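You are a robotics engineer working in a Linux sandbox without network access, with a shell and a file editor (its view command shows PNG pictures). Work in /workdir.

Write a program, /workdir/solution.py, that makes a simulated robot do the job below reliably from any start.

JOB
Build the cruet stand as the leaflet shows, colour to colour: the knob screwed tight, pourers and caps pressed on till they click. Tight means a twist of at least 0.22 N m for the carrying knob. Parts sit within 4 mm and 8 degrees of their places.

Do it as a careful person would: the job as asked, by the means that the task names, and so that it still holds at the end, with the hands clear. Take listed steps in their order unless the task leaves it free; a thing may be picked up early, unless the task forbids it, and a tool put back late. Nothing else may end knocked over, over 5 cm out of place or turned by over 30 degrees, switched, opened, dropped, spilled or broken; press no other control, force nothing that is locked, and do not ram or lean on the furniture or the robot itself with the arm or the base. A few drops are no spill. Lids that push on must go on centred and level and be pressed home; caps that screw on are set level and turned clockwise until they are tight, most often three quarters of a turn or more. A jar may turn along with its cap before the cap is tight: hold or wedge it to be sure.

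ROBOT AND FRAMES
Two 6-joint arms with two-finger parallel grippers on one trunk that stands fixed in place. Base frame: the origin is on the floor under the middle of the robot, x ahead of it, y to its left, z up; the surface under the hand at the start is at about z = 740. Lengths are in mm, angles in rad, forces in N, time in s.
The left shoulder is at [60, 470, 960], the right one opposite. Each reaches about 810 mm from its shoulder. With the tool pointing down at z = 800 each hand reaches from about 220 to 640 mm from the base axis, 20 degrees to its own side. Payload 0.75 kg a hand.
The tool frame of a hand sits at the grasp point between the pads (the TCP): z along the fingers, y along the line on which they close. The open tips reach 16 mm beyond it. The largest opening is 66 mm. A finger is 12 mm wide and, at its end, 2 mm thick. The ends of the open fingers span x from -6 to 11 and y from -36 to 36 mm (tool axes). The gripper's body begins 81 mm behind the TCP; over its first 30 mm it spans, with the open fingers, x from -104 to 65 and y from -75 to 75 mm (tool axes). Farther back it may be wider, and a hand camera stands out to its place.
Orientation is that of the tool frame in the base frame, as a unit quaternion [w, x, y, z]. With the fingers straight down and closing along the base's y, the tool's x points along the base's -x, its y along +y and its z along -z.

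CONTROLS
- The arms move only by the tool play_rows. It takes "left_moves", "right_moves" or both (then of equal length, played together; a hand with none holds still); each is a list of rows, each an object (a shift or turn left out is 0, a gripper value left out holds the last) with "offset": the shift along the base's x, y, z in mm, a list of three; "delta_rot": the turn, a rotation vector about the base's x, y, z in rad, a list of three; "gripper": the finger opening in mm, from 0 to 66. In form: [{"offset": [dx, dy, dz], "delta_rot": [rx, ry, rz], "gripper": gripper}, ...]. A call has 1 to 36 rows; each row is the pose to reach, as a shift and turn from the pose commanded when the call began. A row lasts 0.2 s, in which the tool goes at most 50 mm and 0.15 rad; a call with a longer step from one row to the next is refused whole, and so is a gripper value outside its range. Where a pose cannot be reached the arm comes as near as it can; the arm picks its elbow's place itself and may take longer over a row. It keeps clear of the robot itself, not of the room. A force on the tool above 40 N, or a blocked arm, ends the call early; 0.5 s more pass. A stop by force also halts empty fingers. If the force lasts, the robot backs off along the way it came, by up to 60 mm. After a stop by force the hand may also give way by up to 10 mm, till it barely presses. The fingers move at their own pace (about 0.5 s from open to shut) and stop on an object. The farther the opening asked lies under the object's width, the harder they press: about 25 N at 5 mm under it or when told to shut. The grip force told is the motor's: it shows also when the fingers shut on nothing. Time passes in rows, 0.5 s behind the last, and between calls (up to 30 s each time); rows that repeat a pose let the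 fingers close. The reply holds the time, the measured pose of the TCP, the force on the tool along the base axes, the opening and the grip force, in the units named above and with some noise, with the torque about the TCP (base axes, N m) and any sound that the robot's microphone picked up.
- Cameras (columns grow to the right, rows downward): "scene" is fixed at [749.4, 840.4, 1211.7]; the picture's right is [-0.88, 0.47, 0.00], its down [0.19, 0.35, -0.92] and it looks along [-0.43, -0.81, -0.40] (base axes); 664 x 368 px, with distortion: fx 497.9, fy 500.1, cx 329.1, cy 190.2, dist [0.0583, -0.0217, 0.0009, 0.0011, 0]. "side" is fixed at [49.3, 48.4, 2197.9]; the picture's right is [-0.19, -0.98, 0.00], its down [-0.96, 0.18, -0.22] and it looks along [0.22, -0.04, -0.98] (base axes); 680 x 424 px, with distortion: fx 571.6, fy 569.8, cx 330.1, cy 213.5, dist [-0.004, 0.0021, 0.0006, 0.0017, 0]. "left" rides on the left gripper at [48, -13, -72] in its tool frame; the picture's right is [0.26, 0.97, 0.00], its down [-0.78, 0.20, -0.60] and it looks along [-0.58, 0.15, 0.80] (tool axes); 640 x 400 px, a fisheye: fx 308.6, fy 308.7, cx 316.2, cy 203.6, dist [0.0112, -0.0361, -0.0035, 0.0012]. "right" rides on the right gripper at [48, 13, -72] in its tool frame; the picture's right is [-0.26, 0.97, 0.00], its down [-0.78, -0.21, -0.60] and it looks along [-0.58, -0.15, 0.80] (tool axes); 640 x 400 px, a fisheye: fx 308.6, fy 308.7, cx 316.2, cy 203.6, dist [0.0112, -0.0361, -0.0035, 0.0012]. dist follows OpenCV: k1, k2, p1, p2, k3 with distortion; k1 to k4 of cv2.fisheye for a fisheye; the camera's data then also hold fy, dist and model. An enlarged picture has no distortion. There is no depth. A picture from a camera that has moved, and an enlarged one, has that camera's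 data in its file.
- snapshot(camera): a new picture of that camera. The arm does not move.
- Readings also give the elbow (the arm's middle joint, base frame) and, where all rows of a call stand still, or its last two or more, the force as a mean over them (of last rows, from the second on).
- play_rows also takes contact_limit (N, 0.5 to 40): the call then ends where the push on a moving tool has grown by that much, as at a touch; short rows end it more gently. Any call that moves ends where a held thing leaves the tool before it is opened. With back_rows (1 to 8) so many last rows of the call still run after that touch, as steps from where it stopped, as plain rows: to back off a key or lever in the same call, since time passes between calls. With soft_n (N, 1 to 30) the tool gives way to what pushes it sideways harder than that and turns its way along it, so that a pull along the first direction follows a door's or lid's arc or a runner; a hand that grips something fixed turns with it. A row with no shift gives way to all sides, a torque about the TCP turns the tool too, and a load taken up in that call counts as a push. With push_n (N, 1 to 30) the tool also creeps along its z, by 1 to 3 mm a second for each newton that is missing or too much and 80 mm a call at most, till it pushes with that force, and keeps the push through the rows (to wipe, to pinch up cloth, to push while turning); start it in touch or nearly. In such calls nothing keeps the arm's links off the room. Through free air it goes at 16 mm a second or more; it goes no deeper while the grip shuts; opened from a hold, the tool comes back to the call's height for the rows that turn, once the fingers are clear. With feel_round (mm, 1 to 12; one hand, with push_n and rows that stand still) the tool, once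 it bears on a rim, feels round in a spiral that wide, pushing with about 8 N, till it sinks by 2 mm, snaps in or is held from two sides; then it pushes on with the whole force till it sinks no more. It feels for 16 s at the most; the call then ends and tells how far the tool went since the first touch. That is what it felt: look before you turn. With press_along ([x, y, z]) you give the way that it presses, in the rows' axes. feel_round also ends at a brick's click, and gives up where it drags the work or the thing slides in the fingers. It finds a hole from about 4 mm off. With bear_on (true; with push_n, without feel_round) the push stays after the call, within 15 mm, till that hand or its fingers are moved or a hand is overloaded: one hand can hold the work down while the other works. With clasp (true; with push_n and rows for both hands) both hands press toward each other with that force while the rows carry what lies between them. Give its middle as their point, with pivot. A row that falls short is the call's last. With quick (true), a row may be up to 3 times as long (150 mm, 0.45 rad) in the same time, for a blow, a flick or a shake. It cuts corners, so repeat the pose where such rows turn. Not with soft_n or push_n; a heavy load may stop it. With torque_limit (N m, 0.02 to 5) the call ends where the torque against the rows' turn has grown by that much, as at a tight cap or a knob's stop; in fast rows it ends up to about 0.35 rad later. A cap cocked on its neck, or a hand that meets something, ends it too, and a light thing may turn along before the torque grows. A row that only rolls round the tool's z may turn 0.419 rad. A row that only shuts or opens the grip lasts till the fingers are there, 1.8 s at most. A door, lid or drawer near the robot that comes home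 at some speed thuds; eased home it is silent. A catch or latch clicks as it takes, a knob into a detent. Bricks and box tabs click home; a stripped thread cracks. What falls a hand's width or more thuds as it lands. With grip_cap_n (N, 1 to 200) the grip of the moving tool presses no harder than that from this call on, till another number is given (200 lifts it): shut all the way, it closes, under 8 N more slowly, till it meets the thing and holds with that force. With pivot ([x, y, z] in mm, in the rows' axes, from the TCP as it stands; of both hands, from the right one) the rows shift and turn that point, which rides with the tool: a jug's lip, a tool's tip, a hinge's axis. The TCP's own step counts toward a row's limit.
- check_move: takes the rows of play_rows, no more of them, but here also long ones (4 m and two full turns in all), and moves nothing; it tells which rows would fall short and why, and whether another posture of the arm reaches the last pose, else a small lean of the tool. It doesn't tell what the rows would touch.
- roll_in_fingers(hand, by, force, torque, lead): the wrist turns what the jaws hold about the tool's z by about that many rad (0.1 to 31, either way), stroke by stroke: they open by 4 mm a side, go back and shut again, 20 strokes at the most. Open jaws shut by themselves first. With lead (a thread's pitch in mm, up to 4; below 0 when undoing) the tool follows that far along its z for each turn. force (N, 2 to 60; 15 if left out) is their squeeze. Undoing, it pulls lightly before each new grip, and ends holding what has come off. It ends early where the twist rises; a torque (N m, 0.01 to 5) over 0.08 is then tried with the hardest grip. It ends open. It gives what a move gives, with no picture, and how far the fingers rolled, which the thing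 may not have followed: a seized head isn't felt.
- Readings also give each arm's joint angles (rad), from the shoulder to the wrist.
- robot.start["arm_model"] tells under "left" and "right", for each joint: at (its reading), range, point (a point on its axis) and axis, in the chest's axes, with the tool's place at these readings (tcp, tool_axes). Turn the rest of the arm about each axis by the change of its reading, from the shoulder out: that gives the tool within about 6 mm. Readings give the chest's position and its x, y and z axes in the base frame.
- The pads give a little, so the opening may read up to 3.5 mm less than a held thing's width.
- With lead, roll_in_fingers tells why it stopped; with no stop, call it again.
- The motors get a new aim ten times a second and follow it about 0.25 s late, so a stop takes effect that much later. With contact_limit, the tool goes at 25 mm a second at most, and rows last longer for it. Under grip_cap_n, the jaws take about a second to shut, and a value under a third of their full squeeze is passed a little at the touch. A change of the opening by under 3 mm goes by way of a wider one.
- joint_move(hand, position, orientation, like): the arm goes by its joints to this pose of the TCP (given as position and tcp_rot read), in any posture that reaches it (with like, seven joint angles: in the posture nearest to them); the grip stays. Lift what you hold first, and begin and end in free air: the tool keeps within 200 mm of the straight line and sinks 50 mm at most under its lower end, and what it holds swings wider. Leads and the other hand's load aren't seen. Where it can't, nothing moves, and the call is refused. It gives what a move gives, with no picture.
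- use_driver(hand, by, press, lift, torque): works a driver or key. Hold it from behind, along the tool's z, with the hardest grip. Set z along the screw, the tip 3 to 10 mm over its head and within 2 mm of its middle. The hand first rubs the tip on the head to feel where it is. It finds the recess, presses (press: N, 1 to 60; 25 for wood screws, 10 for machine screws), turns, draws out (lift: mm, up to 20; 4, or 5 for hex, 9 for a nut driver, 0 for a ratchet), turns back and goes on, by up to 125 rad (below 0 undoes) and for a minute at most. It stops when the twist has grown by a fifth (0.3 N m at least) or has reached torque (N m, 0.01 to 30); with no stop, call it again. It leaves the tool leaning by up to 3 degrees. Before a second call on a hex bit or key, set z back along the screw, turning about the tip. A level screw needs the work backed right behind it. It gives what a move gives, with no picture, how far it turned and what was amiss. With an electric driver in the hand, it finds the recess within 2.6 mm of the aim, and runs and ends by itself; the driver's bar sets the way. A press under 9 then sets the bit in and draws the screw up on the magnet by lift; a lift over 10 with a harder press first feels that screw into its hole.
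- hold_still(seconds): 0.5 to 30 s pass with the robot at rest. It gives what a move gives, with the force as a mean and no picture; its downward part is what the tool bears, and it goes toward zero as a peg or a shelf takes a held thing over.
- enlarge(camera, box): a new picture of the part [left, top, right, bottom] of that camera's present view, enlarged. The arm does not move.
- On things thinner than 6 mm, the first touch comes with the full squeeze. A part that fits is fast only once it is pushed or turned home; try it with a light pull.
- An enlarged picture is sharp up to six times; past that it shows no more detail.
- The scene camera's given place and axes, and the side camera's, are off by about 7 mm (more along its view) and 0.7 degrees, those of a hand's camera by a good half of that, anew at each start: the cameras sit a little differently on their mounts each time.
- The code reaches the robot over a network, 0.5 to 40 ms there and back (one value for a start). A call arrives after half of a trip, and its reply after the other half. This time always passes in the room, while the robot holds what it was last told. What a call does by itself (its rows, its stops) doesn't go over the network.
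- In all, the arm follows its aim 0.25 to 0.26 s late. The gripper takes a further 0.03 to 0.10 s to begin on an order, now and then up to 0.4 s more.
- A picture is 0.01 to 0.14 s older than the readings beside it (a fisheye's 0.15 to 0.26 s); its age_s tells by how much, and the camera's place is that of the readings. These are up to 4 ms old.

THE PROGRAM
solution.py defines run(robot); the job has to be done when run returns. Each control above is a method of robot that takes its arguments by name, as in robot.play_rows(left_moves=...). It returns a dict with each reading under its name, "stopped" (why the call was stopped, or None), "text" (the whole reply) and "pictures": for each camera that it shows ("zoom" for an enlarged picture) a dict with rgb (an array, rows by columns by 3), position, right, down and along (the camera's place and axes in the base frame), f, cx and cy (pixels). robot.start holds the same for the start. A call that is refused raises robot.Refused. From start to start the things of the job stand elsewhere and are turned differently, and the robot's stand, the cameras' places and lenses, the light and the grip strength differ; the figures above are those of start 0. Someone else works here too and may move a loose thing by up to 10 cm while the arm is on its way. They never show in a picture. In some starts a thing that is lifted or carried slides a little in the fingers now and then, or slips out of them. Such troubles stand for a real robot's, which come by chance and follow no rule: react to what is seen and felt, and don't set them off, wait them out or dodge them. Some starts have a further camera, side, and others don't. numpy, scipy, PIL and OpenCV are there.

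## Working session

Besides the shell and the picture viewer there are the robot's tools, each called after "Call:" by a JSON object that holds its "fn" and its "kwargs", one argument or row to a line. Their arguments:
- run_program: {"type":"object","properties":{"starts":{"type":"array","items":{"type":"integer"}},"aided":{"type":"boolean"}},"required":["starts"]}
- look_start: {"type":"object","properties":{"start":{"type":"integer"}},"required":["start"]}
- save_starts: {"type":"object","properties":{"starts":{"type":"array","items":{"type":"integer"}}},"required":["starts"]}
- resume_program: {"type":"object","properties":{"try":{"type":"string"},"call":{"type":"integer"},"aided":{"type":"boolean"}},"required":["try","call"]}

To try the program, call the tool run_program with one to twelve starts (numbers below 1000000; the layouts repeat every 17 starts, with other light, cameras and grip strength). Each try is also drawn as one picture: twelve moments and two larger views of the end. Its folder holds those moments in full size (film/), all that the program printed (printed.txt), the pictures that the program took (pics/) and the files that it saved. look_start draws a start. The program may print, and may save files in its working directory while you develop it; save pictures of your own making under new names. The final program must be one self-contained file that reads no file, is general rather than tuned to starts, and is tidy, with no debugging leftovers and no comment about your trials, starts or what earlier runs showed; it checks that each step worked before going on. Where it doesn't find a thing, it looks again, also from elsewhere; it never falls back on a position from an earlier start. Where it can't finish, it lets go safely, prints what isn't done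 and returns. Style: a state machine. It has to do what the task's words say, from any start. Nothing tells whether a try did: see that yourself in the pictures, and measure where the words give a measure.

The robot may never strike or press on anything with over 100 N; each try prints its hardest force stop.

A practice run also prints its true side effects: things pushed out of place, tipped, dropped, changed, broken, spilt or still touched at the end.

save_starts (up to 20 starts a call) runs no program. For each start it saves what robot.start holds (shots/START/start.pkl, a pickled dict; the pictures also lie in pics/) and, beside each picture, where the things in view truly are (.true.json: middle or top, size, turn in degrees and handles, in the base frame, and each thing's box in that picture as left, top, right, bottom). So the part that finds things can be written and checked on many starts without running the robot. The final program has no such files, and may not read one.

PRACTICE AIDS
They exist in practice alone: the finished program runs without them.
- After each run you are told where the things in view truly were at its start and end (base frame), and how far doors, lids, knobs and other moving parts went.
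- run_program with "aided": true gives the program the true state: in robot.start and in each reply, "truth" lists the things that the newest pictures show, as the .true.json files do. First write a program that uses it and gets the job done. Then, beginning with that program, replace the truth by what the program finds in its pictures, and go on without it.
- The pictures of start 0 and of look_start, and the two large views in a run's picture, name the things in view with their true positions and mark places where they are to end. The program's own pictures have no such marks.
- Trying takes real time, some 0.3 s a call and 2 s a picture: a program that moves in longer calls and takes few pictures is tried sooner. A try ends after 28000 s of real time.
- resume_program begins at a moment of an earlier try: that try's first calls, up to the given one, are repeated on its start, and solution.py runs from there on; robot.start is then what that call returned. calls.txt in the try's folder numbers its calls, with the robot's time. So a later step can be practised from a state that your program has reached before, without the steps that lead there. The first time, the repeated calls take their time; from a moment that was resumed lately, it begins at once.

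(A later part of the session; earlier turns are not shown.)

```bash
cd /workdir; cat src/d_rig.py src/h_job.py
```

```text
# --------------------------------------------------------------------------- the robot

ROW_SHIFT, ROW_TURN, ROWS_PER_CALL = 47.0, 0.14, 36
BRISK, GENTLE = 28.0, 9.0  # mean mm per row
WIDE_BOX = [120, 0, 510, 290]
WEIGHTS = {"cruet": 1.6}  # N


class Setback(Exception):
    """Something did not go as planned."""


def ease(count):
    """Shares of a way for so many rows, with a soft start and end."""
    t = np.arange(1, count + 1) / count
    return t * t * (3 - 2 * t)


def pose_change(before, after):
    return after[:3, 3] - before[:3, 3], vector_of(after[:3, :3] @ before[:3, :3].T)


def push(down=0.0, twist=0.0):
    """The wrench of a downward force in N and a counter-clockwise twist in N m."""
    return np.array([0, 0, -down, 0, 0, 1000 * twist])


class Rig:
    """The robot's calls, put in terms of joint aims and base-frame points."""

    def __init__(self, robot):
        self.robot = robot
        self.arms = [Arm(name, robot.start) for name in ("left", "right")]
        self.heard = ""
        self.still = True

    def other(self, arm):
        return self.arms[arm is self.arms[0]]

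    def call(self, control, **arguments):
        reply = getattr(self.robot, control)(**arguments)
        for arm in self.arms:
            arm.read(reply)
            if arm.held:
                arm.held.pose = arm.tool @ arm.grip
        self.heard += str(reply.get("sound", ""))
        self.still = control == "hold_still"
        self.reply = reply
        return reply

    def play(self, arm, aims, grip=None, **options):
        """Play a row for each joint aim, or several where the step to it is long."""
        rows = [arm.aim]
        for aim in aims:
            shift, turn = pose_change(arm.told.fk(rows[-1]), arm.told.fk(aim))
            count = 1 + int(max(norm(shift) / ROW_SHIFT, norm(turn) / ROW_TURN))
            rows += list(np.linspace(rows[-1], aim, count + 1)[1:])
        for batch in np.array_split(rows[1:], 1 + (len(rows) - 2) // ROWS_PER_CALL):
            changes = [pose_change(arm.told.fk(arm.aim), arm.told.fk(aim)) for aim in batch]
            moves = [{"offset": shift.tolist(), "delta_rot": turn.tolist()} for shift, turn in changes]
            if grip is not None:
                moves[0]["gripper"] = float(grip)
            reply = self.call("play_rows", **{arm.name + "_moves": moves}, **options)
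            arm.aim = batch[-1]
            if reply["stopped"] or "now the measured one" in reply["text"]:
                arm.aim, arm.way = arm.q, np.clip(arm.sag(arm.q) / JOINT_PLAY, -1, 1)
                raise Setback(f"the {arm.name} arm was stopped: {reply['stopped']}")

    def swing(self, arm, q):
        """Go by the joints, through free air; this also sets the aim afresh."""
        aim = q - arm.sag(q)
        pose = arm.told.fk(aim)
        self.call("joint_move", hand=arm.name, position=pose[:3, 3].tolist(),
                  orientation=np.roll(Rotation.from_matrix(pose[:3, :3]).as_quat(), 1).tolist(),
                  like=np.insert(aim * arm.signs, 2, 0.0).tolist())
        arm.aim, arm.way = aim, np.zeros(6)

    def glide(self, arm, legs, pace=BRISK, grip=None, wrench=None):
        """Follow lists of joint angles, making up for sag and friction."""
        if wrench is None:
            wrench = push(-WEIGHTS.get(arm.held and arm.held.kind, 0.0))
        aims, last = [], arm.q
        for leg in legs:
            path = np.array([last, *leg])
            poses = [arm.fk(q) for q in path]
            rows = np.cumsum([0] + [max(norm(shift) / pace, norm(turn) / 0.085) + 1e-6
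                                    for shift, turn in map(pose_change, poses, poses[1:])])
            for share in ease(2 + int(rows[-1])) if rows[-1] > 0.02 else []:
                q = np.array([np.interp(share * rows[-1], rows, joint) for joint in path.T])
                arm.take_up_play(q - last)
                aims.append(q - arm.sag(q) + arm.way * JOINT_PLAY + arm.strain(q, wrench))
                last = q
        self.play(arm, aims or [arm.aim], grip)

    def slide(self, arm, tool, pace=GENTLE, **options):
        """Take the tool along a straight line."""
        begin = arm.tool
        shift, turn = pose_change(begin, tool)
        leg = [arm.ik(frame(begin[:3, 3] + share * shift, rot_of(share * turn) @ begin[:3, :3]), lenient=True)
               for share in np.linspace(0, 1, 2 + int(norm(shift) / 5))[1:]]
        if any(q is None for q in leg):
            raise Setback(f"the {arm.name} arm cannot reach that far")
        self.glide(arm, [leg], pace, **options)

    def steer(self, arm, point, shift):
        """Shift a point of the tool a little; the wrist, which has least friction, corrects sideways."""
        jacobian = arm.jacobian(arm.q, point)
        fine = np.r_[shift[:2] / max(1, norm(shift[:2]) / 2.5), 0, 0, 0, 0]
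        weighted = jacobian * np.array([1, 1, 0.15, 20, 20, 5])[:, None]
        step = np.linalg.solve(jacobian, np.r_[shift, 0, 0, 0] - fine) + np.linalg.solve(
            weighted.T @ weighted + np.diag(np.repeat([500.0, 5.0], 3) ** 2), weighted.T @ fine)
        self.play(arm, [arm.aim + step + arm.take_up_play(step)] * 2)

    def set_fingers(self, arm, opening):
        self.play(arm, [arm.aim] * 2, min(opening, OPEN))

    def picture(self, arm, box):
        if not self.still:
            self.call("hold_still", seconds=0.5)
        reply = self.robot.enlarge(camera=arm.name, box=[float(v) for v in box])
        view, other = View(arm, reply["pictures"]["zoom"]), self.other(arm)
        view.other_hand = [Body(finger_blocks(round(other.opening)) + palm_blocks(other.side), other.tool)]
        return view

    def close_up(self, arm, centre, radius):
        """An enlarged picture of a ball in the base frame."""
        local = apply(inverse(arm.tool @ arm.mount), centre)
        rim = local + ring(radius, 0, 16) @ rot_between(UP, unit(local)).T
        pixels = fisheye_pixels(arm.lens, rim)
        size = np.array(arm.lens["rgb"].shape[1::-1])
        low = np.clip(pixels.min(0), 0, size - 40)
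        return self.picture(arm, np.r_[low, np.clip(pixels.max(0), low + 40, size)])


# Poses of the left hand (x, y, z, heading, lean, roll); the right hand takes their mirror images.
PARKED = (300, 420, 1030, 0, 0, 0)
SURVEY = [(470, 380, 1040, 0.1, 0.1, -0.2), (460, 170, 1000, 1.2, 0.6, 0.4),
          (520, 260, 1000, 1.3, 0.8, -0.2), (300, 50, 1020, 0.7, 0.6, 0.0),
          (230, 230, 1050, 0.8, 0.5, 0.8), (250, -20, 1040, -0.9, 0.6, -0.4),
          (500, -10, 1050, -1.1, 0.7, 0.9), (520, 120, 1070, -1.4, 0.6, 0.9),
          (590, 390, 1010, -0.9, 0.0, 1.2), (560, 380, 1010, -1.7, 0.0, 0.2),
          (550, 380, 1060, -1.6, -0.3, 0.0), (360, 390, 1010, -1.9, -0.3, -0.2),
          (360, 390, 1040, -0.6, 0.4, 0.3), (370, 400, 1000, -1.8, 0.1, -1.0)]


def posture(arm, row):
    x, y, z, heading, lean, roll = np.multiply(row, [1, arm.side] * 3)
    return arm.told.ik(frame([x, y, z], tool_rot(heading, lean) @ rot_z(roll))) - arm.offsets


# --------------------------------------------------------------------------- the job

IN_HAND = np.array([4, 4, 6, 0.1, 0.1, 0.05])
FIXED = np.array([2, 2, 1, 0.001, 0.001, 0.01])


class State(Enum):
    SURVEY = auto()
    SEARCH = auto()
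    CHOOSE = auto()
    LOOK = auto()
    REACH = auto()
    GRASP = auto()
    SET_DOWN = auto()
    CARRY = auto()
    ALIGN = auto()
    INSERT = auto()
    PRESS = auto()
    SCREW = auto()
    RELEASE = auto()
    CHECK = auto()
    INSPECT = auto()
    END = auto()


class Job:
    """The state machine. Each state is a method of the same name that returns the next state."""

    def __init__(self, robot):
        self.rig = Rig(robot)
        self.state = State.SURVEY

    def run(self):
        while self.state is not State.END:
            DEV.state(self)  # DEV
            self.state = getattr(self, self.state.name.lower())()

    # ----- helpers

    def travel(self, arm, tool, opening=None):
        q = arm.ik(tool, lenient=True)
        if q is None:
            raise Setback(f"the {arm.name} arm cannot reach that far")
        if norm(q - arm.q) > 0.08 or opening is not None and abs(opening - arm.opening) > 2:
            widest = max(arm.opening, opening or 0)
            self.rig.glide(arm, self.planner.route(arm, q, widest), grip=opening and min(opening, OPEN))

    def park(self, arm):
        self.travel(arm, arm.fk(posture(arm, PARKED)), None if arm.held else OPEN)

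    def nearest_arm(self, part):
        return min(self.rig.arms, key=lambda arm: norm(part.middle - arm.shoulder))

    def follow_stand(self):
        for step in self.steps:
            if step.done:
                step.part.pose = step.goal

    def tool_for(self, height):
        """The tool pose that holds the part square to its place, this far above it."""
        goal, grip = self.move.goal, self.arm.grip
        rot = (self.place.tool @ grip)[:3, :3]
        rot = rot_between(rot[:, 2], goal[:3, 2]) @ rot
        if self.part.kind == "guard":
            rot = max((goal[:3, :3] @ rot_z(spin) for spin in QUARTERS), key=lambda r: r[:, 0] @ rot[:, 0])
        return frame(goal[:3, 3] + height * UP, rot) @ inverse(grip)

    def miss(self):
        """From the part's foot to its place."""
        return self.move.goal[:3, 3] - self.part.foot

    def measure(self, reach):
        """Look at the held part and its place with both cameras."""
        arm, part, base = self.arm, self.part, self.step.base
        mouth = self.step.goal[:3, 3] + self.step.entry * UP
        pads = apply(arm.tool, PAD)
        near = pads + (mouth - pads) * min(0.5, 22 / norm(mouth - pads))
        size = {"cruet": 75, "guard": 85, "column": 55}.get(part.kind, 38)
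        views = [self.rig.close_up(arm, near, min(size, 50)),
                 self.rig.close_up(self.rig.other(arm), (part.foot + mouth) / 2, size)]
        before = part.pose, base.pose  # DEV
        shifts = fit({part: IN_HAND, base: FIXED}, views, self.scene.others(part, base), reach, 0.7)
        DEV.look("measure", views, [part, base], self.scene.others(part, base), shifts, before)  # DEV
        for body in (part, base):
            body.pose = shifted(body.pose, -shifts[0])
        arm.grip = inverse(views[0].tool) @ part.pose

    def lower_to(self, height):
        """A short step down that also corrects the part's place sideways."""
        self.rig.steer(self.arm, self.part.foot, self.miss() + height * UP)
        DEV.log("lower", height, self.miss())  # DEV

    # ----- states

    def survey(self):
        rig, views = self.rig, []
        for arm in rig.arms:
            rig.swing(arm, posture(arm, PARKED))
        for arm in rig.arms:
            for row in SURVEY:
                rig.swing(arm, posture(arm, row))
                views.append(rig.picture(arm, WIDE_BOX))
            rig.swing(arm, posture(arm, PARKED))
        points = calibrate(rig.arms, views)
        for arm in rig.arms:
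            arm.gain = TABLE_COLOUR / Evidence([v for v in views if v.arm is arm]).table_colour()
        self.scene = Scene(views, points)
        DEV.survey(self, views, points)  # DEV
        self.planner = Planner(rig, self.scene)
        self.steps = leaflet_steps(self.scene)
        return State.CHOOSE

    def choose(self):
        waiting = [step for step in self.steps if not step.done]
        if not waiting:
            return State.INSPECT
        alike = [step for step in waiting if step.part.kind == waiting[0].part.kind]
        self.step = max(alike, key=lambda step: norm(
            step.goal[:3, 3] - self.rig.arms[step.part.kind != "cruet"].shoulder))
        self.part = self.step.part
        return State.LOOK

    def look(self):
        part, arm = self.part, self.nearest_arm(self.part)
        self.park(self.rig.other(arm))
        probes = apply(part.pose, part.skin[::len(part.skin) // 20])
        stance = self.planner.viewpoint(arm, part.middle, probes, (220, 280, 340), lambda sight: 1 - 0.5 * sight[2])
        self.travel(arm, stance.tool, OPEN)
        self.views = [self.rig.close_up(arm, part.middle, part.radius + 30)]
        before = [part.pose]  # DEV
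        fit({part: UPRIGHT if part.axis[2] > 0.9999 else LOOSE / 4}, self.views, self.scene.others(part), 4, 0.3)
        DEV.look("look", self.views, [part], self.scene.others(part), None, before)  # DEV
        return State.REACH

    def reach(self):
        part = self.part
        self.pick, self.move = self.planner.transfer(self.step)
        self.arm = arm = self.pick.arm
        DEV.log("pick", DEV.desc(self.pick), self.move is self.step)  # DEV
        self.park(self.rig.other(arm))
        self.travel(arm, shifted(self.pick.tool, 28 * UP), self.pick.width + PICK_OPENING)
        hold = inverse(part.pose) @ self.pick.tool
        self.views.append(self.rig.close_up(arm, part.middle, part.radius + 15))
        before = [part.pose]  # DEV
        shifts = fit({part: LOOSE / 4}, self.views, self.scene.others(part), 4, 0.5)
        DEV.look("reach", self.views, [part], self.scene.others(part), shifts, before)  # DEV
        part.pose = shifted(part.pose, -shifts[-1])
        self.pick.tool = shifted(self.pick.tool, apply(part.pose @ hold, PAD) - apply(self.pick.tool, PAD))
        return State.GRASP

    def grasp(self):
        rig, arm, part, tool = self.rig, self.arm, self.part, self.pick.tool
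        rig.slide(arm, shifted(tool, 6 * UP))
        for share in (0.6, 0.9, 0.9, 0.9):
            miss = apply(tool, PAD) - apply(arm.tool, PAD)
            DEV.log("grasp miss", miss)  # DEV
            if miss[2] > -0.7:
                break
            rig.steer(arm, apply(arm.tool, PAD), miss * [1, 1, share])
        rig.set_fingers(arm, 0)
        DEV.log("closed", arm.opening, arm.grip_force, self.pick.width)  # DEV
        if abs(arm.opening - self.pick.width + 1.5) > 4:
            raise Setback(f"the fingers missed the {part}")
        arm.held, arm.grip = part, inverse(arm.tool) @ part.pose
        arm.grip[1, 3] = 0
        rig.slide(arm, shifted(arm.tool, 25 * UP))
        return State.CARRY if self.move is self.step else State.SET_DOWN

    def set_down(self):
        rig, arm = self.rig, self.arm
        self.place = self.planner.picking(self.part, self.move.goal, Stance(0, arm, inverse(arm.grip), self.pick.width),
                                          self.planner.space())
        self.travel(arm, self.tool_for(25))
        rig.slide(arm, self.tool_for(4))
        for height in (0, -2):
            self.lower_to(height)
        return State.RELEASE

    def carry(self):
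        rig, arm, step, scene = self.rig, self.arm, self.step, self.scene
        watcher = rig.other(arm)
        self.place = self.planner.placing(step, Stance(0, arm, inverse(arm.grip), self.pick.width), self.planner.space())
        DEV.log("place", DEV.desc(self.place))  # DEV
        hover, mouth = self.tool_for(step.entry + 12), step.goal[:3, 3] + step.entry * UP
        own_sight = unit(mouth - (hover @ arm.mount)[:3, 3])
        probes = mouth + np.vstack([ring(6, z, 6) for z in (0, 13, 20)])
        stance = self.planner.viewpoint(
            watcher, mouth, probes, (190, 240, 300), lambda sight: 0.2 + norm(cross(sight, own_sight)),
            self.planner.other_hand(watcher)[:1] + self.planner.other_hand(watcher, hover)[:1])
        DEV.log("watch", DEV.desc(stance))  # DEV
        self.travel(watcher, stance.tool, OPEN)
        view = rig.close_up(watcher, scene.stand.middle, 130)
        before = [scene.stand.pose]  # DEV
        fit({scene.stand: UPRIGHT}, [view], scene.others(scene.stand), 4, 0.1)
        DEV.look("stand", [view], [scene.stand], scene.others(scene.stand), None, before)  # DEV
        self.follow_stand()
        self.travel(arm, self.tool_for(step.entry + 24))
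        return State.ALIGN

    def align(self):
        self.measure(8)
        self.rig.slide(self.arm, self.tool_for(self.step.entry + 9))
        self.measure(3)
        return State.INSERT

    def insert(self):
        entry = self.step.entry
        DEV.log("miss", self.miss())  # DEV
        for height in (5, 2, -2, -6, -8):
            self.lower_to(entry + height)
        self.measure(3)
        DEV.log("miss", self.miss())  # DEV
        if -self.miss()[2] > entry - 3.5:
            raise Setback(f"the {self.part} did not go in")
        drop = (self.place.tool @ self.arm.grip)[2, 3] - self.step.goal[2, 3]
        if -self.miss()[2] > drop + 10:
            self.rig.slide(self.arm, self.tool_for(drop + 3))
        if self.part.kind in ("pourer", "cap"):
            return State.PRESS
        if self.part.kind == "knob":
            return State.SCREW
        self.lower_to(drop if drop > 2 else -2)
        return State.RELEASE

    def release(self):
        rig, arm = self.rig, self.arm
        rig.set_fingers(arm, self.pick.width + RELEASE_OPENING)
        arm.held = None
        self.part.pose = self.move.goal
        rig.slide(arm, shifted(arm.tool, 30 * UP))
        return State.CHECK if self.move is self.step else State.LOOK

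    def check(self):
        self.step.done = True
        return State.CHOOSE

    def inspect(self):
        for arm in self.rig.arms:
            self.park(arm)
        return State.END


def run(robot):
    Job(robot).run()
```

```bash
cd /workdir; cat src/g_plan.py
```

```text
# --------------------------------------------------------------------------- planning

# Where a part may be gripped: the height along its axis and its width there, the best first.
GRIPS = {"cruet": [(64, 48), (112, 24)], "column": [(93, 20), (60, 20)], "guard": [(11, 21), (15, 21)],
         "collar": [(9, 26)], "washer": [(2, 24), (7, 24)], "knob": [(56, 34), (13, 22)],
         "pourer": [(22, 27)], "cap": [(11.5, 14)]}
LEANS = np.radians(np.r_[-150:0:15, 0:30:10, 30:85:6, 90:151:10])
SPINS = np.radians(np.arange(0, 360, 10))
QUARTERS = np.arange(4) * np.pi / 2
AWKWARD = 5.0  # the cost beyond which putting a part down in between is considered
FLOOR_GAP, PASSING_GAP = 1.3, 22.0
PICK_OPENING, RELEASE_OPENING = 11, 7  # beyond the part's width


@dataclass(eq=False)
class Step:
    """A part and its place on another; it is guided for the last `entry` mm of its way down."""

    part: Part
    base: Body
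    spot: np.ndarray
    entry: float
    done: bool = False

    @property
    def goal(self):
        return self.base.pose @ self.spot

    @property
    def most_drop(self):
        """How far the part may be left to slide down the rod by itself."""
        slides = self.entry and self.part.kind in ("column", "guard", "collar", "washer")
        return min(self.entry - 7, 40) if slides else 2


def leaflet_steps(scene):
    part, stand = scene.part, scene.stand
    on_rod = {"column": DECK_Z, "guard": 121, "collar": 137, "washer": 149, "knob": 151}
    return [*[Step(part("cruet", c), stand, frame((*SEAT_SPOTS[c], SEAT_Z)), 12) for c in COLOURS],
            *[Step(part(kind), stand, frame(z * UP), ROD_TOP - z) for kind, z in on_rod.items()],
            *[Step(part("pourer", c), part("cruet", c), frame(111 * UP), 14) for c in COLOURS],
            *[Step(part("cap", c), part("pourer", c), frame(42 * UP), 14) for c in COLOURS]]


@dataclass
class Stance:
    """A pose of a hand, and how awkward it is."""

    cost: float = np.inf
    arm: Arm = None
    tool: np.ndarray = None
    width: float = 0.0

    def __lt__(self, other):
        return self.cost < other.cost

    def __bool__(self):
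        return bool(np.isfinite(self.cost))


@lru_cache(maxsize=None)
def holds_of(arm, kind):
    """Stances in a part's own frame that grip it and keep the rest of the hand off it."""
    part, holds = Part(kind, COLOURS[0], frame()), []
    spins = np.radians(np.arange(0, 90, 7.5)) if kind == "guard" else [0]
    for (rank, (height, width)), lean, spin in itertools.product(enumerate(GRIPS[kind]), LEANS, spins):
        rot = tool_rot(spin, lean)
        tool = frame(height * UP - rot @ PAD, rot)
        if part.gap(apply(tool, hand_skin(arm.side, width + 4)), 2) > 0.9:
            holds.append(Stance(0.6 * rank + 0.3 * abs(lean - 0.8), arm, tool, width))
    return holds


def strain_cost(q):
    """Grows as the elbow or the wrist comes near to being straight."""
    return 0.12 / (q[2] - 0.38) + 0.06 / (q[4] - 0.15) + 0.05 * (abs(q[3]) + abs(q[5]))


class Planner:
    """Chooses poses and ways for the hands that keep clear of the scene."""

    def __init__(self, rig, scene):
        self.rig, self.scene = rig, scene

    def space(self, without=(), extra=(), floors=True):
        """The free space; what the hands hold is left out."""
        scene, held = self.scene, [arm.held for arm in self.rig.arms]
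        fittings = [Body(tray.pieces[1:], tray.pose) for tray in scene.trays]
        return Space([*scene.others(*without, *held), *scene.fixtures, *fittings, *extra,
                      *(scene.floors if floors else ())])

    def other_hand(self, arm, tool=None):
        other = self.rig.other(arm)
        tool = other.tool if tool is None else tool
        held = [other.held.at(tool @ other.grip)] if other.held else []
        return [Body(finger_blocks(round(other.opening)) + palm_blocks(other.side), tool), *held]

    def skin(self, arm, q, opening):
        """Points on the hand and the end of the forearm."""
        elbow, wrist, _, tool = arm.chain(q)
        forearm = np.vstack([ring(32, z, 10) for z in (50, 75, 100)]) @ rot_between(UP, unit(elbow - wrist)).T
        return np.vstack([apply(tool, hand_skin(arm.side, round(min(opening, OPEN)))), wrist + forearm])

    def stance(self, hold, part, play, space, rise, most_lift, lift_cost):
        """The best side from which to hold a part so; the hand may be lifted for room, and must be able to rise."""
        best, floors, arm, opening = Stance(), Space(self.scene.floors), hold.arm, hold.width + play
        tools = [part.pose @ frame(rot=rot_z(spin)) @ hold.tool
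                 for spin in (QUARTERS if part.kind == "guard" else SPINS)]
        reachable = [(q, tool) for tool in tools if (q := arm.ik(tool)) is not None]
        for q, tool in sorted(reachable, key=lambda entry: strain_cost(entry[0])):
            above = arm.ik(shifted(tool, rise * UP))
            if above is None:
                continue
            cost = max(strain_cost(q), strain_cost(above))
            if cost + 0.5 > best.cost:
                continue
            points = self.skin(arm, q, opening)
            low = points[points[:, 2] < TABLE_Z + 12]
            lifts = [lift for lift in np.r_[0:5.1:0.5, 8:41:4] if lift <= max(most_lift, 0)]
            lifts = list(itertools.dropwhile(
                lambda lift: len(low) and floors.gap(low + lift * UP, 2) < FLOOR_GAP, lifts))
            for lift in lifts[:1] + [lift for lift in lifts[1:] if lift % 4 == 0 and most_lift > 5]:
                gap = space.gap(points + lift * UP, 10)
                total = cost + lift * lift_cost + 5 / gap if gap > 1.2 else np.inf
                best = min(best, Stance(total, arm, shifted(tool, lift * UP), hold.width))
                if cost + lift * lift_cost + 0.5 > best.cost:
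                    break
        return best

    def picking(self, part, pose, hold, space):
        return self.stance(hold, part.at(pose), PICK_OPENING, space, 45, 5, 0.08)

    def placing(self, step, hold, space):
        return self.stance(hold, step.part.at(step.goal), RELEASE_OPENING, space, step.entry + 25,
                           step.most_drop, 0.02)

    def rated_holds(self, part, rate):
        """The holds for which rate(hold) finds a stance, with its cost added, the best first."""
        holds = [replace(hold, cost=hold.cost + rate(hold).cost)
                 for arm in self.rig.arms for hold in holds_of(arm, part.kind)]
        return sorted(filter(None, holds))

    def best_hold(self, part, pose, holds, space):
        """The hold that costs least, together with picking the part up from this pose."""
        best = Stance()
        for hold in itertools.takewhile(lambda hold: hold.cost + 0.7 < best.cost, holds):
            best = min(best, replace(hold, cost=hold.cost + self.picking(part, pose, hold, space).cost))
        return best

    def resting_poses(self, part):
        """Poses in which the part could be put down on roomy, level spots."""
        scene, space = self.scene, self.space([part], floors=False)
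        spots = np.array(list(itertools.product(np.arange(scene.near_edge + 45, 600, 25),
                                                np.arange(-450, 451, 25), [0.0])))
        spots[:, 2] = scene.ground(spots)
        rots = [rot_z(yaw) for yaw in (QUARTERS / 4 if part.kind == "guard" else [0])]
        if part.axis[2] < 0.3 and part.kind not in ("guard", "washer", "collar"):
            rots += [rot_z(yaw) @ rot_y(np.pi / 2) for yaw in np.radians([90, 135, 180, 225, 270])]
        for rot in rots:
            skin = part.skin[::4] @ rot.T
            origin = -np.r_[skin.mean(0)[:2], (part.skin @ rot[2]).min()]
            sole = (skin + origin)[skin[:, 2] + origin[2] < 3]
            sole = (sole[:, None] + ring(14, 0, 6)).reshape(-1, 3)
            room = np.array([space.gap(skin + origin + spot, 44) - 0.01 * norm(abs(spot[:2]) - [420, 150])
                             if (scene.ground(sole + spot) == spot[2]).all() and np.isfinite(spot[2]) else 0
                             for spot in spots])
            for _ in range(8 if len(rots) == 1 else 4):
                spot = spots[room.argmax()]
                if room.max() > 12:
                    yield frame(spot + origin, rot)
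                room[norm(spots - spot) < 90] = 0

    def transfer(self, step):
        """How to pick the part up, and the move to make: the step itself, or one that leads to it."""
        part, space = step.part, self.space([step.part])
        placeable = self.rated_holds(part, lambda hold: self.placing(step, hold, space))
        hold, move = self.best_hold(part, part.pose, placeable, space), step
        if hold.cost > AWKWARD:
            pickable = self.rated_holds(part, lambda hold: self.picking(part, part.pose, hold, space))
            for pose in self.resting_poses(part):
                first = self.best_hold(part, pose, pickable, space)
                if first:
                    first.cost += min(self.best_hold(part, pose, placeable, space).cost, 20 + norm(pose[:2, 3]))
                    if first < hold:
                        hold, move = first, Step(part, self.scene.table, pose, 0)
        if not hold:
            raise Setback(f"no hand can take hold of the {part}")
        return self.picking(part, part.pose, hold, space), move

    def viewpoint(self, arm, focus, probes, distances, merit, extra=()):
        """A pose from which the hand's camera sees the probes; merit(sight) rates its direction."""
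        options, mount = [], arm.mount
        for heading, lean, distance in itertools.product(SPINS[::2], (0.15, 0.45, 0.75, 0.95), distances):
            rot = tool_rot(heading, lean)
            sight = rot @ mount[:3, :3] @ unit(np.array([0, -0.27, 1]))
            tool = frame(focus - distance * sight - rot @ mount[:3, 3], rot)
            q = arm.ik(tool)
            if q is not None:
                worth = merit(sight) * np.sqrt(distances[0] / distance) / (1 + 0.3 * strain_cost(q))
                options.append((worth, q, tool))
        best, space = Stance(), self.space(extra=extra)
        target = Body([Lathe(tube(0, 20, -20, 20), None)], frame(focus))
        for worth, q, tool in sorted(options, key=lambda option: -option[0]):
            if -worth > best.cost:
                break
            if space.gap(self.skin(arm, q, OPEN), 30) == 30:
                eye, seen = apply(tool, mount[:3, 3]), np.ones(len(probes), bool)
                for body in space.bodies:
                    if body.may_hide(target, eye) and body.gap(probes, 1) == 1:
                        seen &= ~body.hides(probes, eye)
                best = min(best, Stance(-worth * (0.05 + seen.mean() ** 2) / 1.05, arm, tool))
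        return best

    def route(self, arm, goal, opening):
        """Legs of joint angles to a goal: up, across and down, as low as leaves room."""
        def shaft(q):
            steps = (arm.ik(shifted(arm.fk(q), rise * UP), lenient=True) for rise in range(20, 400, 20))
            return [q, *itertools.takewhile(lambda step: step is not None, steps)]

        def gap(q):
            points = self.skin(arm, q, opening)
            if arm.held:
                points = np.vstack([points, apply(arm.fk(q) @ arm.grip, arm.held.skin[::3])])
            return space.gap(points, PASSING_GAP)

        space = self.space(extra=self.other_hand(arm))
        shafts = shaft(arm.q), shaft(goal)
        heights = np.array([arm.tool[2, 3], arm.fk(goal)[2, 3]])
        best, best_gap = None, 5.0
        for z in np.arange(heights.min(), 1160, 20):
            up, down = [own[:1 + max(0, round((z - height) / 20))] for own, height in zip(shafts, heights)]
            length = norm(arm.fk(up[-1])[:3, 3] - arm.fk(down[-1])[:3, 3]) + 100 * norm(up[-1] - down[-1])
            across = np.linspace(up[-1], down[-1], 2 + int(length / 20))
            least = PASSING_GAP
            for q in [across[-1], *across]:
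                least = min(least, gap(q))
                if least <= best_gap:
                    break
            else:
                best, best_gap = [up, across, down[::-1]], least
                if least == PASSING_GAP:
                    break
        if best is None:
            raise Setback(f"no free way for the {arm.name} arm")
        return best
```

```bash
cd /workdir; cat src/c_view.py src/c_zfit.py
```

```text
# --------------------------------------------------------------------------- pictures


TABLE_COLOUR = np.array([180.0, 152.0, 116.0])
# Ranges of log(red / green), log(green / blue) and log brightness.
TINTS = {"red": [(0.5, 9), (-0.2, 0.45), (0, 9)],
         "green": [(-9, -0.13), (0.25, 9), (0, 9)],
         "yellow": [(0.1, 0.36), (0.58, 9), (0, 9)],
         "blue": [(-9, -0.13), (-9, -0.15), (0, 9)],
         "olive": [(-0.13, 0.09), (0.45, 9), (0, 9)],
         "beech": [(0.23, 0.46), (0.27, 0.64), (4.3, 9)],
         "walnut": [(0.18, 0.48), (0.06, 0.43), (3.4, 4.8)],
         "slate": [(-0.13, 0.13), (-0.15, 0.2), (3.5, 4.7)]}


def likeness(rgb, *colours):
    """From 0 to 1, how much the pixels look like each of these colours."""
    red, green, blue = np.log(np.moveaxis(rgb, -1, 0) + 12, dtype=np.float32, order="C")
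    traits = red - green, green - blue, np.maximum(np.maximum(red, green), blue)
    return [np.minimum.reduce([np.minimum(trait - low, high - trait) / soft + 0.5 for trait, (low, high), soft
                               in zip(traits, TINTS[colour], (0.08, 0.15, 0.3))]).clip(0, 1)
            for colour in colours]


class View:
    """An enlarged (pinhole) picture of a hand camera."""

    other_hand = ()

    def __init__(self, arm, picture):
        self.arm = arm
        self.rgb = np.ascontiguousarray(picture["rgb"])
        self.f = picture["f"]
        self.centre = np.array([picture["cx"], picture["cy"]]) - 0.5
        self.told_pose = camera_pose(picture)
        self.q = arm.q.copy()
        self.opening = arm.opening
        self.relocate()

    def relocate(self):
        """Work out the camera's true pose by the arm's present calibration."""
        arm = self.arm
        correction = arm.fk(self.q) @ inverse(arm.told.fk(self.q))
        self.pose = correction @ self.told_pose @ arm.mount_error
        self.eye = self.pose[:3, 3]
        self.tool = self.pose @ inverse(arm.mount)
        self.__dict__.pop("clear_mask", None)

    def project(self, points):
        """Pixels and depths of base-frame points."""
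        local = (points - self.eye) @ self.pose[:3, :3]
        depth = np.maximum(local[..., 2], 1e-3)
        return local[..., :2] * (self.f / depth)[..., None] + self.centre, depth

    @cached_property
    def clear_mask(self):
        """The pixels that the camera's own fingers leave free."""
        mask = np.ones(self.rgb.shape[:2], np.uint8)
        for finger in finger_blocks(round(self.opening)):
            pixels = self.project(apply(self.tool, finger.corners[finger.corners[:, 2] > -60]))[0]
            cv2.fillConvexPoly(mask, cv2.convexHull(pixels.clip(-9000, 9000).astype(np.int32)), 0)
        return cv2.erode(mask, np.ones((11, 11)))

    @property
    def hands(self):
        return [hand_body(self.arm, self.tool, self.opening), *self.other_hand]

    @property
    def blur(self):
        """The size of the finest detail, in pixels."""
        return max(1.0, self.f / 1400)

    @cached_property
    def pyramid(self):
        return list(itertools.accumulate(range(4), lambda rgb, _: cv2.pyrDown(rgb), initial=self.rgb))

    def sample(self, pixels, step):
        """The colours at these pixels, smoothed to suit samples that far apart."""
        level = int(np.clip(np.log2(step) + 0.7, 0, 4))
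        return cv2.remap(self.pyramid[level], (pixels / 2**level).astype(np.float32), None,
                         cv2.INTER_LINEAR, borderMode=cv2.BORDER_REPLICATE).astype(np.float32)

    def rays(self, pixels):
        local = np.c_[(pixels - self.centre) / self.f, np.ones(len(pixels))]
        return unit(local) @ self.pose[:3, :3].T


def fisheye_pixels(lens, local):
    """Where camera-frame points fall in the plain picture of a hand camera."""
    theta = np.arctan2(norm(local[:, :2]), local[:, 2])
    bent = theta * (1 + sum(k * theta ** (2 * i + 2) for i, k in enumerate(lens["dist"])))
    return unit(local[:, :2]) * bent[:, None] * lens["f"] + [lens["cx"], lens["cy"]]


# --------------------------------------------------------------------------- calibration

# Expected size of an arm's errors: joint offsets, camera shift and turn, foot shift and turn.
ERROR_SPREAD = np.repeat([0.02, 0.05, 4.0, 0.005, 1.5, 0.006], 3)


def feature_tracks(views):
    """Points seen in several views: arrays of view number, point number, pixel and weight."""
    sift = cv2.SIFT_create(2000, contrastThreshold=0.008, enable_precise_upscale=True)
    pixels, sizes, descriptors = [], [], []
    for view in views:
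        grey = cv2.cvtColor(view.rgb, cv2.COLOR_RGB2GRAY)
        lit = cv2.erode((grey > 0.45 * np.percentile(grey, 80)).astype(np.uint8), np.ones((15, 15)))
        keys, found = sift.detectAndCompute(grey, lit | cv2.erode(view.clear_mask, np.ones((90, 90))))
        pixels.append(np.array([k.pt for k in keys]))
        sizes.append(np.array([k.size for k in keys]))
        descriptors.append(np.sqrt(found / found.sum(1, keepdims=True)))
    first = np.r_[0, np.cumsum([len(p) for p in pixels])]
    links = []
    for i, j in itertools.combinations(range(len(views)), 2):
        alike = descriptors[i] @ descriptors[j].T
        a, b = np.arange(len(alike)), alike.argmax(1)
        best, mutual = alike[a, b], alike.argmax(0)[b] == a
        alike[a, b] = 0
        good = mutual & (1 - best < 0.64 * (1 - alike.max(1)))
        if good.sum() < 25:
            continue
        a, b = a[good], b[good]
        _, agree = cv2.findEssentialMat((pixels[i][a] - views[i].centre) / views[i].f,
                                        (pixels[j][b] - views[j].centre) / views[j].f,
                                        np.eye(3), cv2.USAC_FAST, 0.999, 1 / views[i].f)
        if agree is not None and agree.sum() >= 20:
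            links.append(np.c_[a + first[i], b + first[j]][agree.ravel() > 0])
    links = np.vstack(links)
    graph = sparse.coo_matrix((np.ones(len(links)), links.T), shape=(first[-1],) * 2)
    track = sparse.csgraph.connected_components(graph, directed=False)[1]
    seen_in = np.repeat(np.arange(len(views)), np.diff(first))
    length = np.bincount(track)
    distinct = np.bincount(np.unique(np.c_[track, seen_in], axis=0)[:, 0])
    keep = ((length >= 3) & (length == distinct))[track]
    return (seen_in[keep], np.unique(track[keep], return_inverse=True)[1],
            np.vstack(pixels)[keep], 1 / np.maximum(1, np.concatenate(sizes)[keep] / 4))


def sum_by(index, values):
    total = np.zeros((index.max() + 1,) + values.shape[1:])
    np.add.at(total, index, values)
    return total


def calibrate(arms, views):
    """Bundle adjustment of the joint offsets and camera mounts. Returns the matched points."""
    seen_in, track, pixels, trust = feature_tracks(views)
    focal = np.array([v.f for v in views])[seen_in]
    plane = (pixels - np.array([v.centre for v in views])[seen_in]) / focal[:, None]
    prior = np.tile(ERROR_SPREAD, len(arms)) ** -2.0
    unknowns = np.zeros(len(prior))
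    for tolerance in (30, 20, 10, 5, 3, 2, 2, 1, 1, 0.5, 0.5, 0.5, 0.5):
        effects = np.zeros((len(views), 6, len(unknowns)))
        for arm, own in zip(arms, unknowns.reshape(len(arms), -1)):
            arm.offsets, arm.mount_error = own[:6].copy(), frame(own[6:9], rot_of(own[9:12]))
            arm.shoulder, arm.footing = arm.told.shoulder + own[12:15], rot_of(own[15:])
        for view, effect in zip(views, effects):
            view.relocate()
            own = np.hsplit(effect, len(arms))[arms.index(view.arm)]
            own[:, :6] = view.arm.jacobian(view.q, view.eye)
            own[:3, 6:9] = own[3:, 9:12] = view.pose[:3, :3]
            own[:, 12:] = np.eye(6)
            own[:3, 15:] = -skew(view.eye - view.arm.shoulder)
        poses = np.array([v.pose for v in views])[seen_in]
        rots, eyes = poses[:, :3, :3], poses[:, :3, 3]
        if tolerance > 2:
            rays = np.einsum("nij,nj->ni", rots, unit(np.c_[plane, np.ones(len(plane))]))
            across = np.eye(3) * (1 + 1e-9) - rays[:, :, None] * rays[:, None]
            points = np.linalg.solve(sum_by(track, across),
                                     sum_by(track, across @ eyes[..., None]))[..., 0]
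        sight = points[track] - eyes
        local = np.einsum("nji,nj->ni", rots, sight)
        depth = np.maximum(local[:, 2], 50)
        miss = (plane - local[:, :2] / depth[:, None]) * (focal * trust)[:, None]
        weight = (local[:, 2] > 50) / np.sqrt(1 + (norm(miss) / tolerance) ** 2) / 0.4
        lens = np.zeros((len(depth), 2, 3))
        lens[:, 0, 0] = lens[:, 1, 1] = 1
        lens[:, :, 2] = -local[:, :2] / depth[:, None]
        by_point = lens @ rots.swapaxes(1, 2) * (focal * trust * weight / depth)[:, None, None]
        by_arm = np.concatenate([-by_point, by_point @ skew(sight)], 2) @ effects[seen_in]
        rows = np.concatenate([by_arm, (miss * weight[:, None])[..., None]], 2)
        coupling = sum_by(track, by_point.swapaxes(1, 2) @ rows)
        firmness = sum_by(track, by_point.swapaxes(1, 2) @ by_point) + 1e-5 * np.eye(3)
        if tolerance <= 2:  # points near the table's height are drawn to it
            height = points[:, 2] - TABLE_Z
            pull = 2.0 * np.exp(-0.5 * (height / (2 * tolerance)) ** 2)
            firmness[:, 2, 2] += pull
            coupling[:, 2, -1] -= pull * height
        response = np.linalg.solve(firmness, coupling)
        normal = np.einsum("nki,nkj->ij", rows, rows) - np.einsum("nki,nkj->ij", coupling, response)
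        step = np.linalg.solve(normal[:-1, :-1] + np.diag(prior), normal[:-1, -1] - prior * unknowns)
        unknowns += step
        points = points + np.clip(response @ np.r_[-step, 1], -100, 100)
    calibrate.dbg = np.median(norm(miss)), len(points)  # DEV
    return points


# --------------------------------------------------------------------------- fitting shapes

SEARCH = 12  # samples on either side of an edge


def visible_edges(body, view, spacing, screens):
    """The body's edge points that show in a view: place, way across, weight and piece."""
    rot = body.pose[:3, :3]
    found = [piece.edges((view.eye - body.foot) @ rot, spacing) for piece in body.pieces]
    piece = np.repeat(np.arange(len(found)), [len(rows[0]) for rows in found])
    points, tangents, ways, weights = map(np.concatenate, zip(*found))
    points = apply(body.pose, points)
    pixels, depth = view.project(points)
    keep = (depth > 20) & (abs(pixels - len(view.rgb) / 2) < len(view.rgb) / 2 - 5).all(1)
    for screen in screens:
        if screen.may_hide(body, view.eye):
            keep[keep] = ~screen.hides(points[keep], view.eye)
    across = cross(points[keep] - view.eye, tangents[keep] @ rot.T)
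    across *= np.where(dot(across, ways[keep] @ rot.T) < 0, -1, 1)[:, None]
    return points[keep], unit(across @ view.pose[:3, :2]), weights[keep], piece[keep]


class EdgeSearch:
    """The edges found in a picture on short lines across a body's expected edges."""

    def __init__(self, body, view, reach, screens):
        self.body, self.view = body, view
        per_mm = view.f / max(norm(body.middle - view.eye), 60)
        self.step = max(reach * per_mm / SEARCH, 0.5 * view.blur)
        spacing = max(4 * self.step / per_mm, body.radius / 25)
        points, self.across, self.weight, piece = visible_edges(body, view, spacing, screens)
        self.local = apply(inverse(body.pose), points)
        self.pixels = view.project(points)[0]
        if not len(points):
            return
        lines = self.pixels[:, None] + self.across[:, None] * (
            np.arange(-SEARCH - 3, SEARCH + 4)[:, None] * self.step)
        along = self.across[:, None, ::-1] * [1.5 * self.step, -1.5 * self.step]
        rgb = sum(view.sample(lines + k * along, self.step) for k in (-1, 0, 1)) / 3
        slope = norm((rgb[:, 3:-1] - rgb[:, 1:-3]) / np.sqrt(rgb[:, 2:-2].mean(2, keepdims=True) + 40))
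        before, here, after = slope[:, :-2], slope[:, 1:-1], slope[:, 2:]
        bend = np.maximum(2 * here - before - after, 1e-6)
        self.offsets = np.arange(-SEARCH, SEARCH + 1) + ((after - before) / bend / 2).clip(-1, 1)
        self.strength = ((here > before) & (here >= after)) * here**2 / (here**2 + 0.6**2)
        self.strength *= np.sqrt(here / (here.max(1, keepdims=True) + 1e-6))
        for k, solid in enumerate(body.pieces):
            own = piece == k
            if solid.colour in TINTS and own.any():
                like = likeness(rgb[own] * view.arm.gain, solid.colour)[0]
                inside, outside = like[:, :-6], like[:, 6:]
                self.strength[own] *= 0.1 + 0.9 * np.where(
                    self.weight[own, None] < 1, np.maximum(inside, outside), inside * (1 - 0.5 * outside))
            self.weight[own] *= solid.weight

    def match(self, shift, width):
        """For a camera shifted so: each line's miss in steps, its support, and its derivatives."""
        points = apply(self.body.pose, self.local)
        pixels, depth = self.view.project(points - shift)
        miss = self.offsets - (dot(pixels - self.pixels, self.across) / self.step)[:, None]
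        share = self.strength * np.exp(-0.5 * (miss / width) ** 2)
        total = share.sum(1)
        slant = dot(self.view.centre - pixels, self.across)
        by_shift = np.column_stack([self.across * self.view.f, slant]) @ self.view.pose[:3, :3].T
        by_shift /= (depth * self.step)[:, None]
        self.support = self.weight * total / (total + 0.1)
        self.quality = self.weight * np.minimum(1, 2 * total)
        return (share * miss).sum(1) / (total + 1e-9), by_shift, points


def fit(spreads, views, screens=(), reach=4.0, looseness=0.5):
    """Move bodies onto their edges in the views.

    spreads gives, for each body, how far its shift and turn may be off (base axes); each camera
    may be off by looseness. Returns the last searches and the cameras' shifts.
    """
    bodies = list(spreads)
    prior = np.r_[np.concatenate(list(spreads.values())), np.full(3 * len(views), looseness)] ** -2.0
    moved = np.zeros(len(prior))
    shifts = moved[6 * len(bodies):].reshape(-1, 3)
    for span in [r for r in (reach, reach / 2, reach / 4) if r > 2] + [1.5]:
        searches = [EdgeSearch(body, view, span, [*bodies, *screens, *view.hands])
                    for body in bodies for view in views]
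        searches = [search for search in searches if len(search.local)]
        for width in (6, 4.5, 3, 3, 2, 2) if span > 2 else (3, 2, 1.5, 1.5, 1.5, 1.5):
            normal, pull = np.diag(prior), -prior * moved
            for search in searches:
                b, v = bodies.index(search.body), views.index(search.view)
                miss, by_shift, points = search.match(shifts[v], width)
                rows = np.hstack([by_shift, cross(points - search.body.middle, by_shift), -by_shift])
                index = np.append(6 * b + np.arange(6), 6 * len(bodies) + 3 * v + np.arange(3))
                weighted = rows.T * search.support / width**2
                normal[index[:, None], index] += weighted @ rows
                pull[index] += weighted @ miss
            step = np.linalg.solve(normal, pull)
            moved += step
            for body, own in zip(bodies, step[:6 * len(bodies)].reshape(-1, 6)):
                body.pose = shifted(turned(body.pose, rot_of(own[3:]), body.middle), own[:3])
    for body in bodies:
        own = [search for search in searches if search.body is body]
        body.match = sum(s.quality.sum() for s in own) / (sum(s.weight.sum() for s in own) + 5)
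    fit.dbg = searches, np.linalg.inv(normal)  # DEV
    return shifts
```

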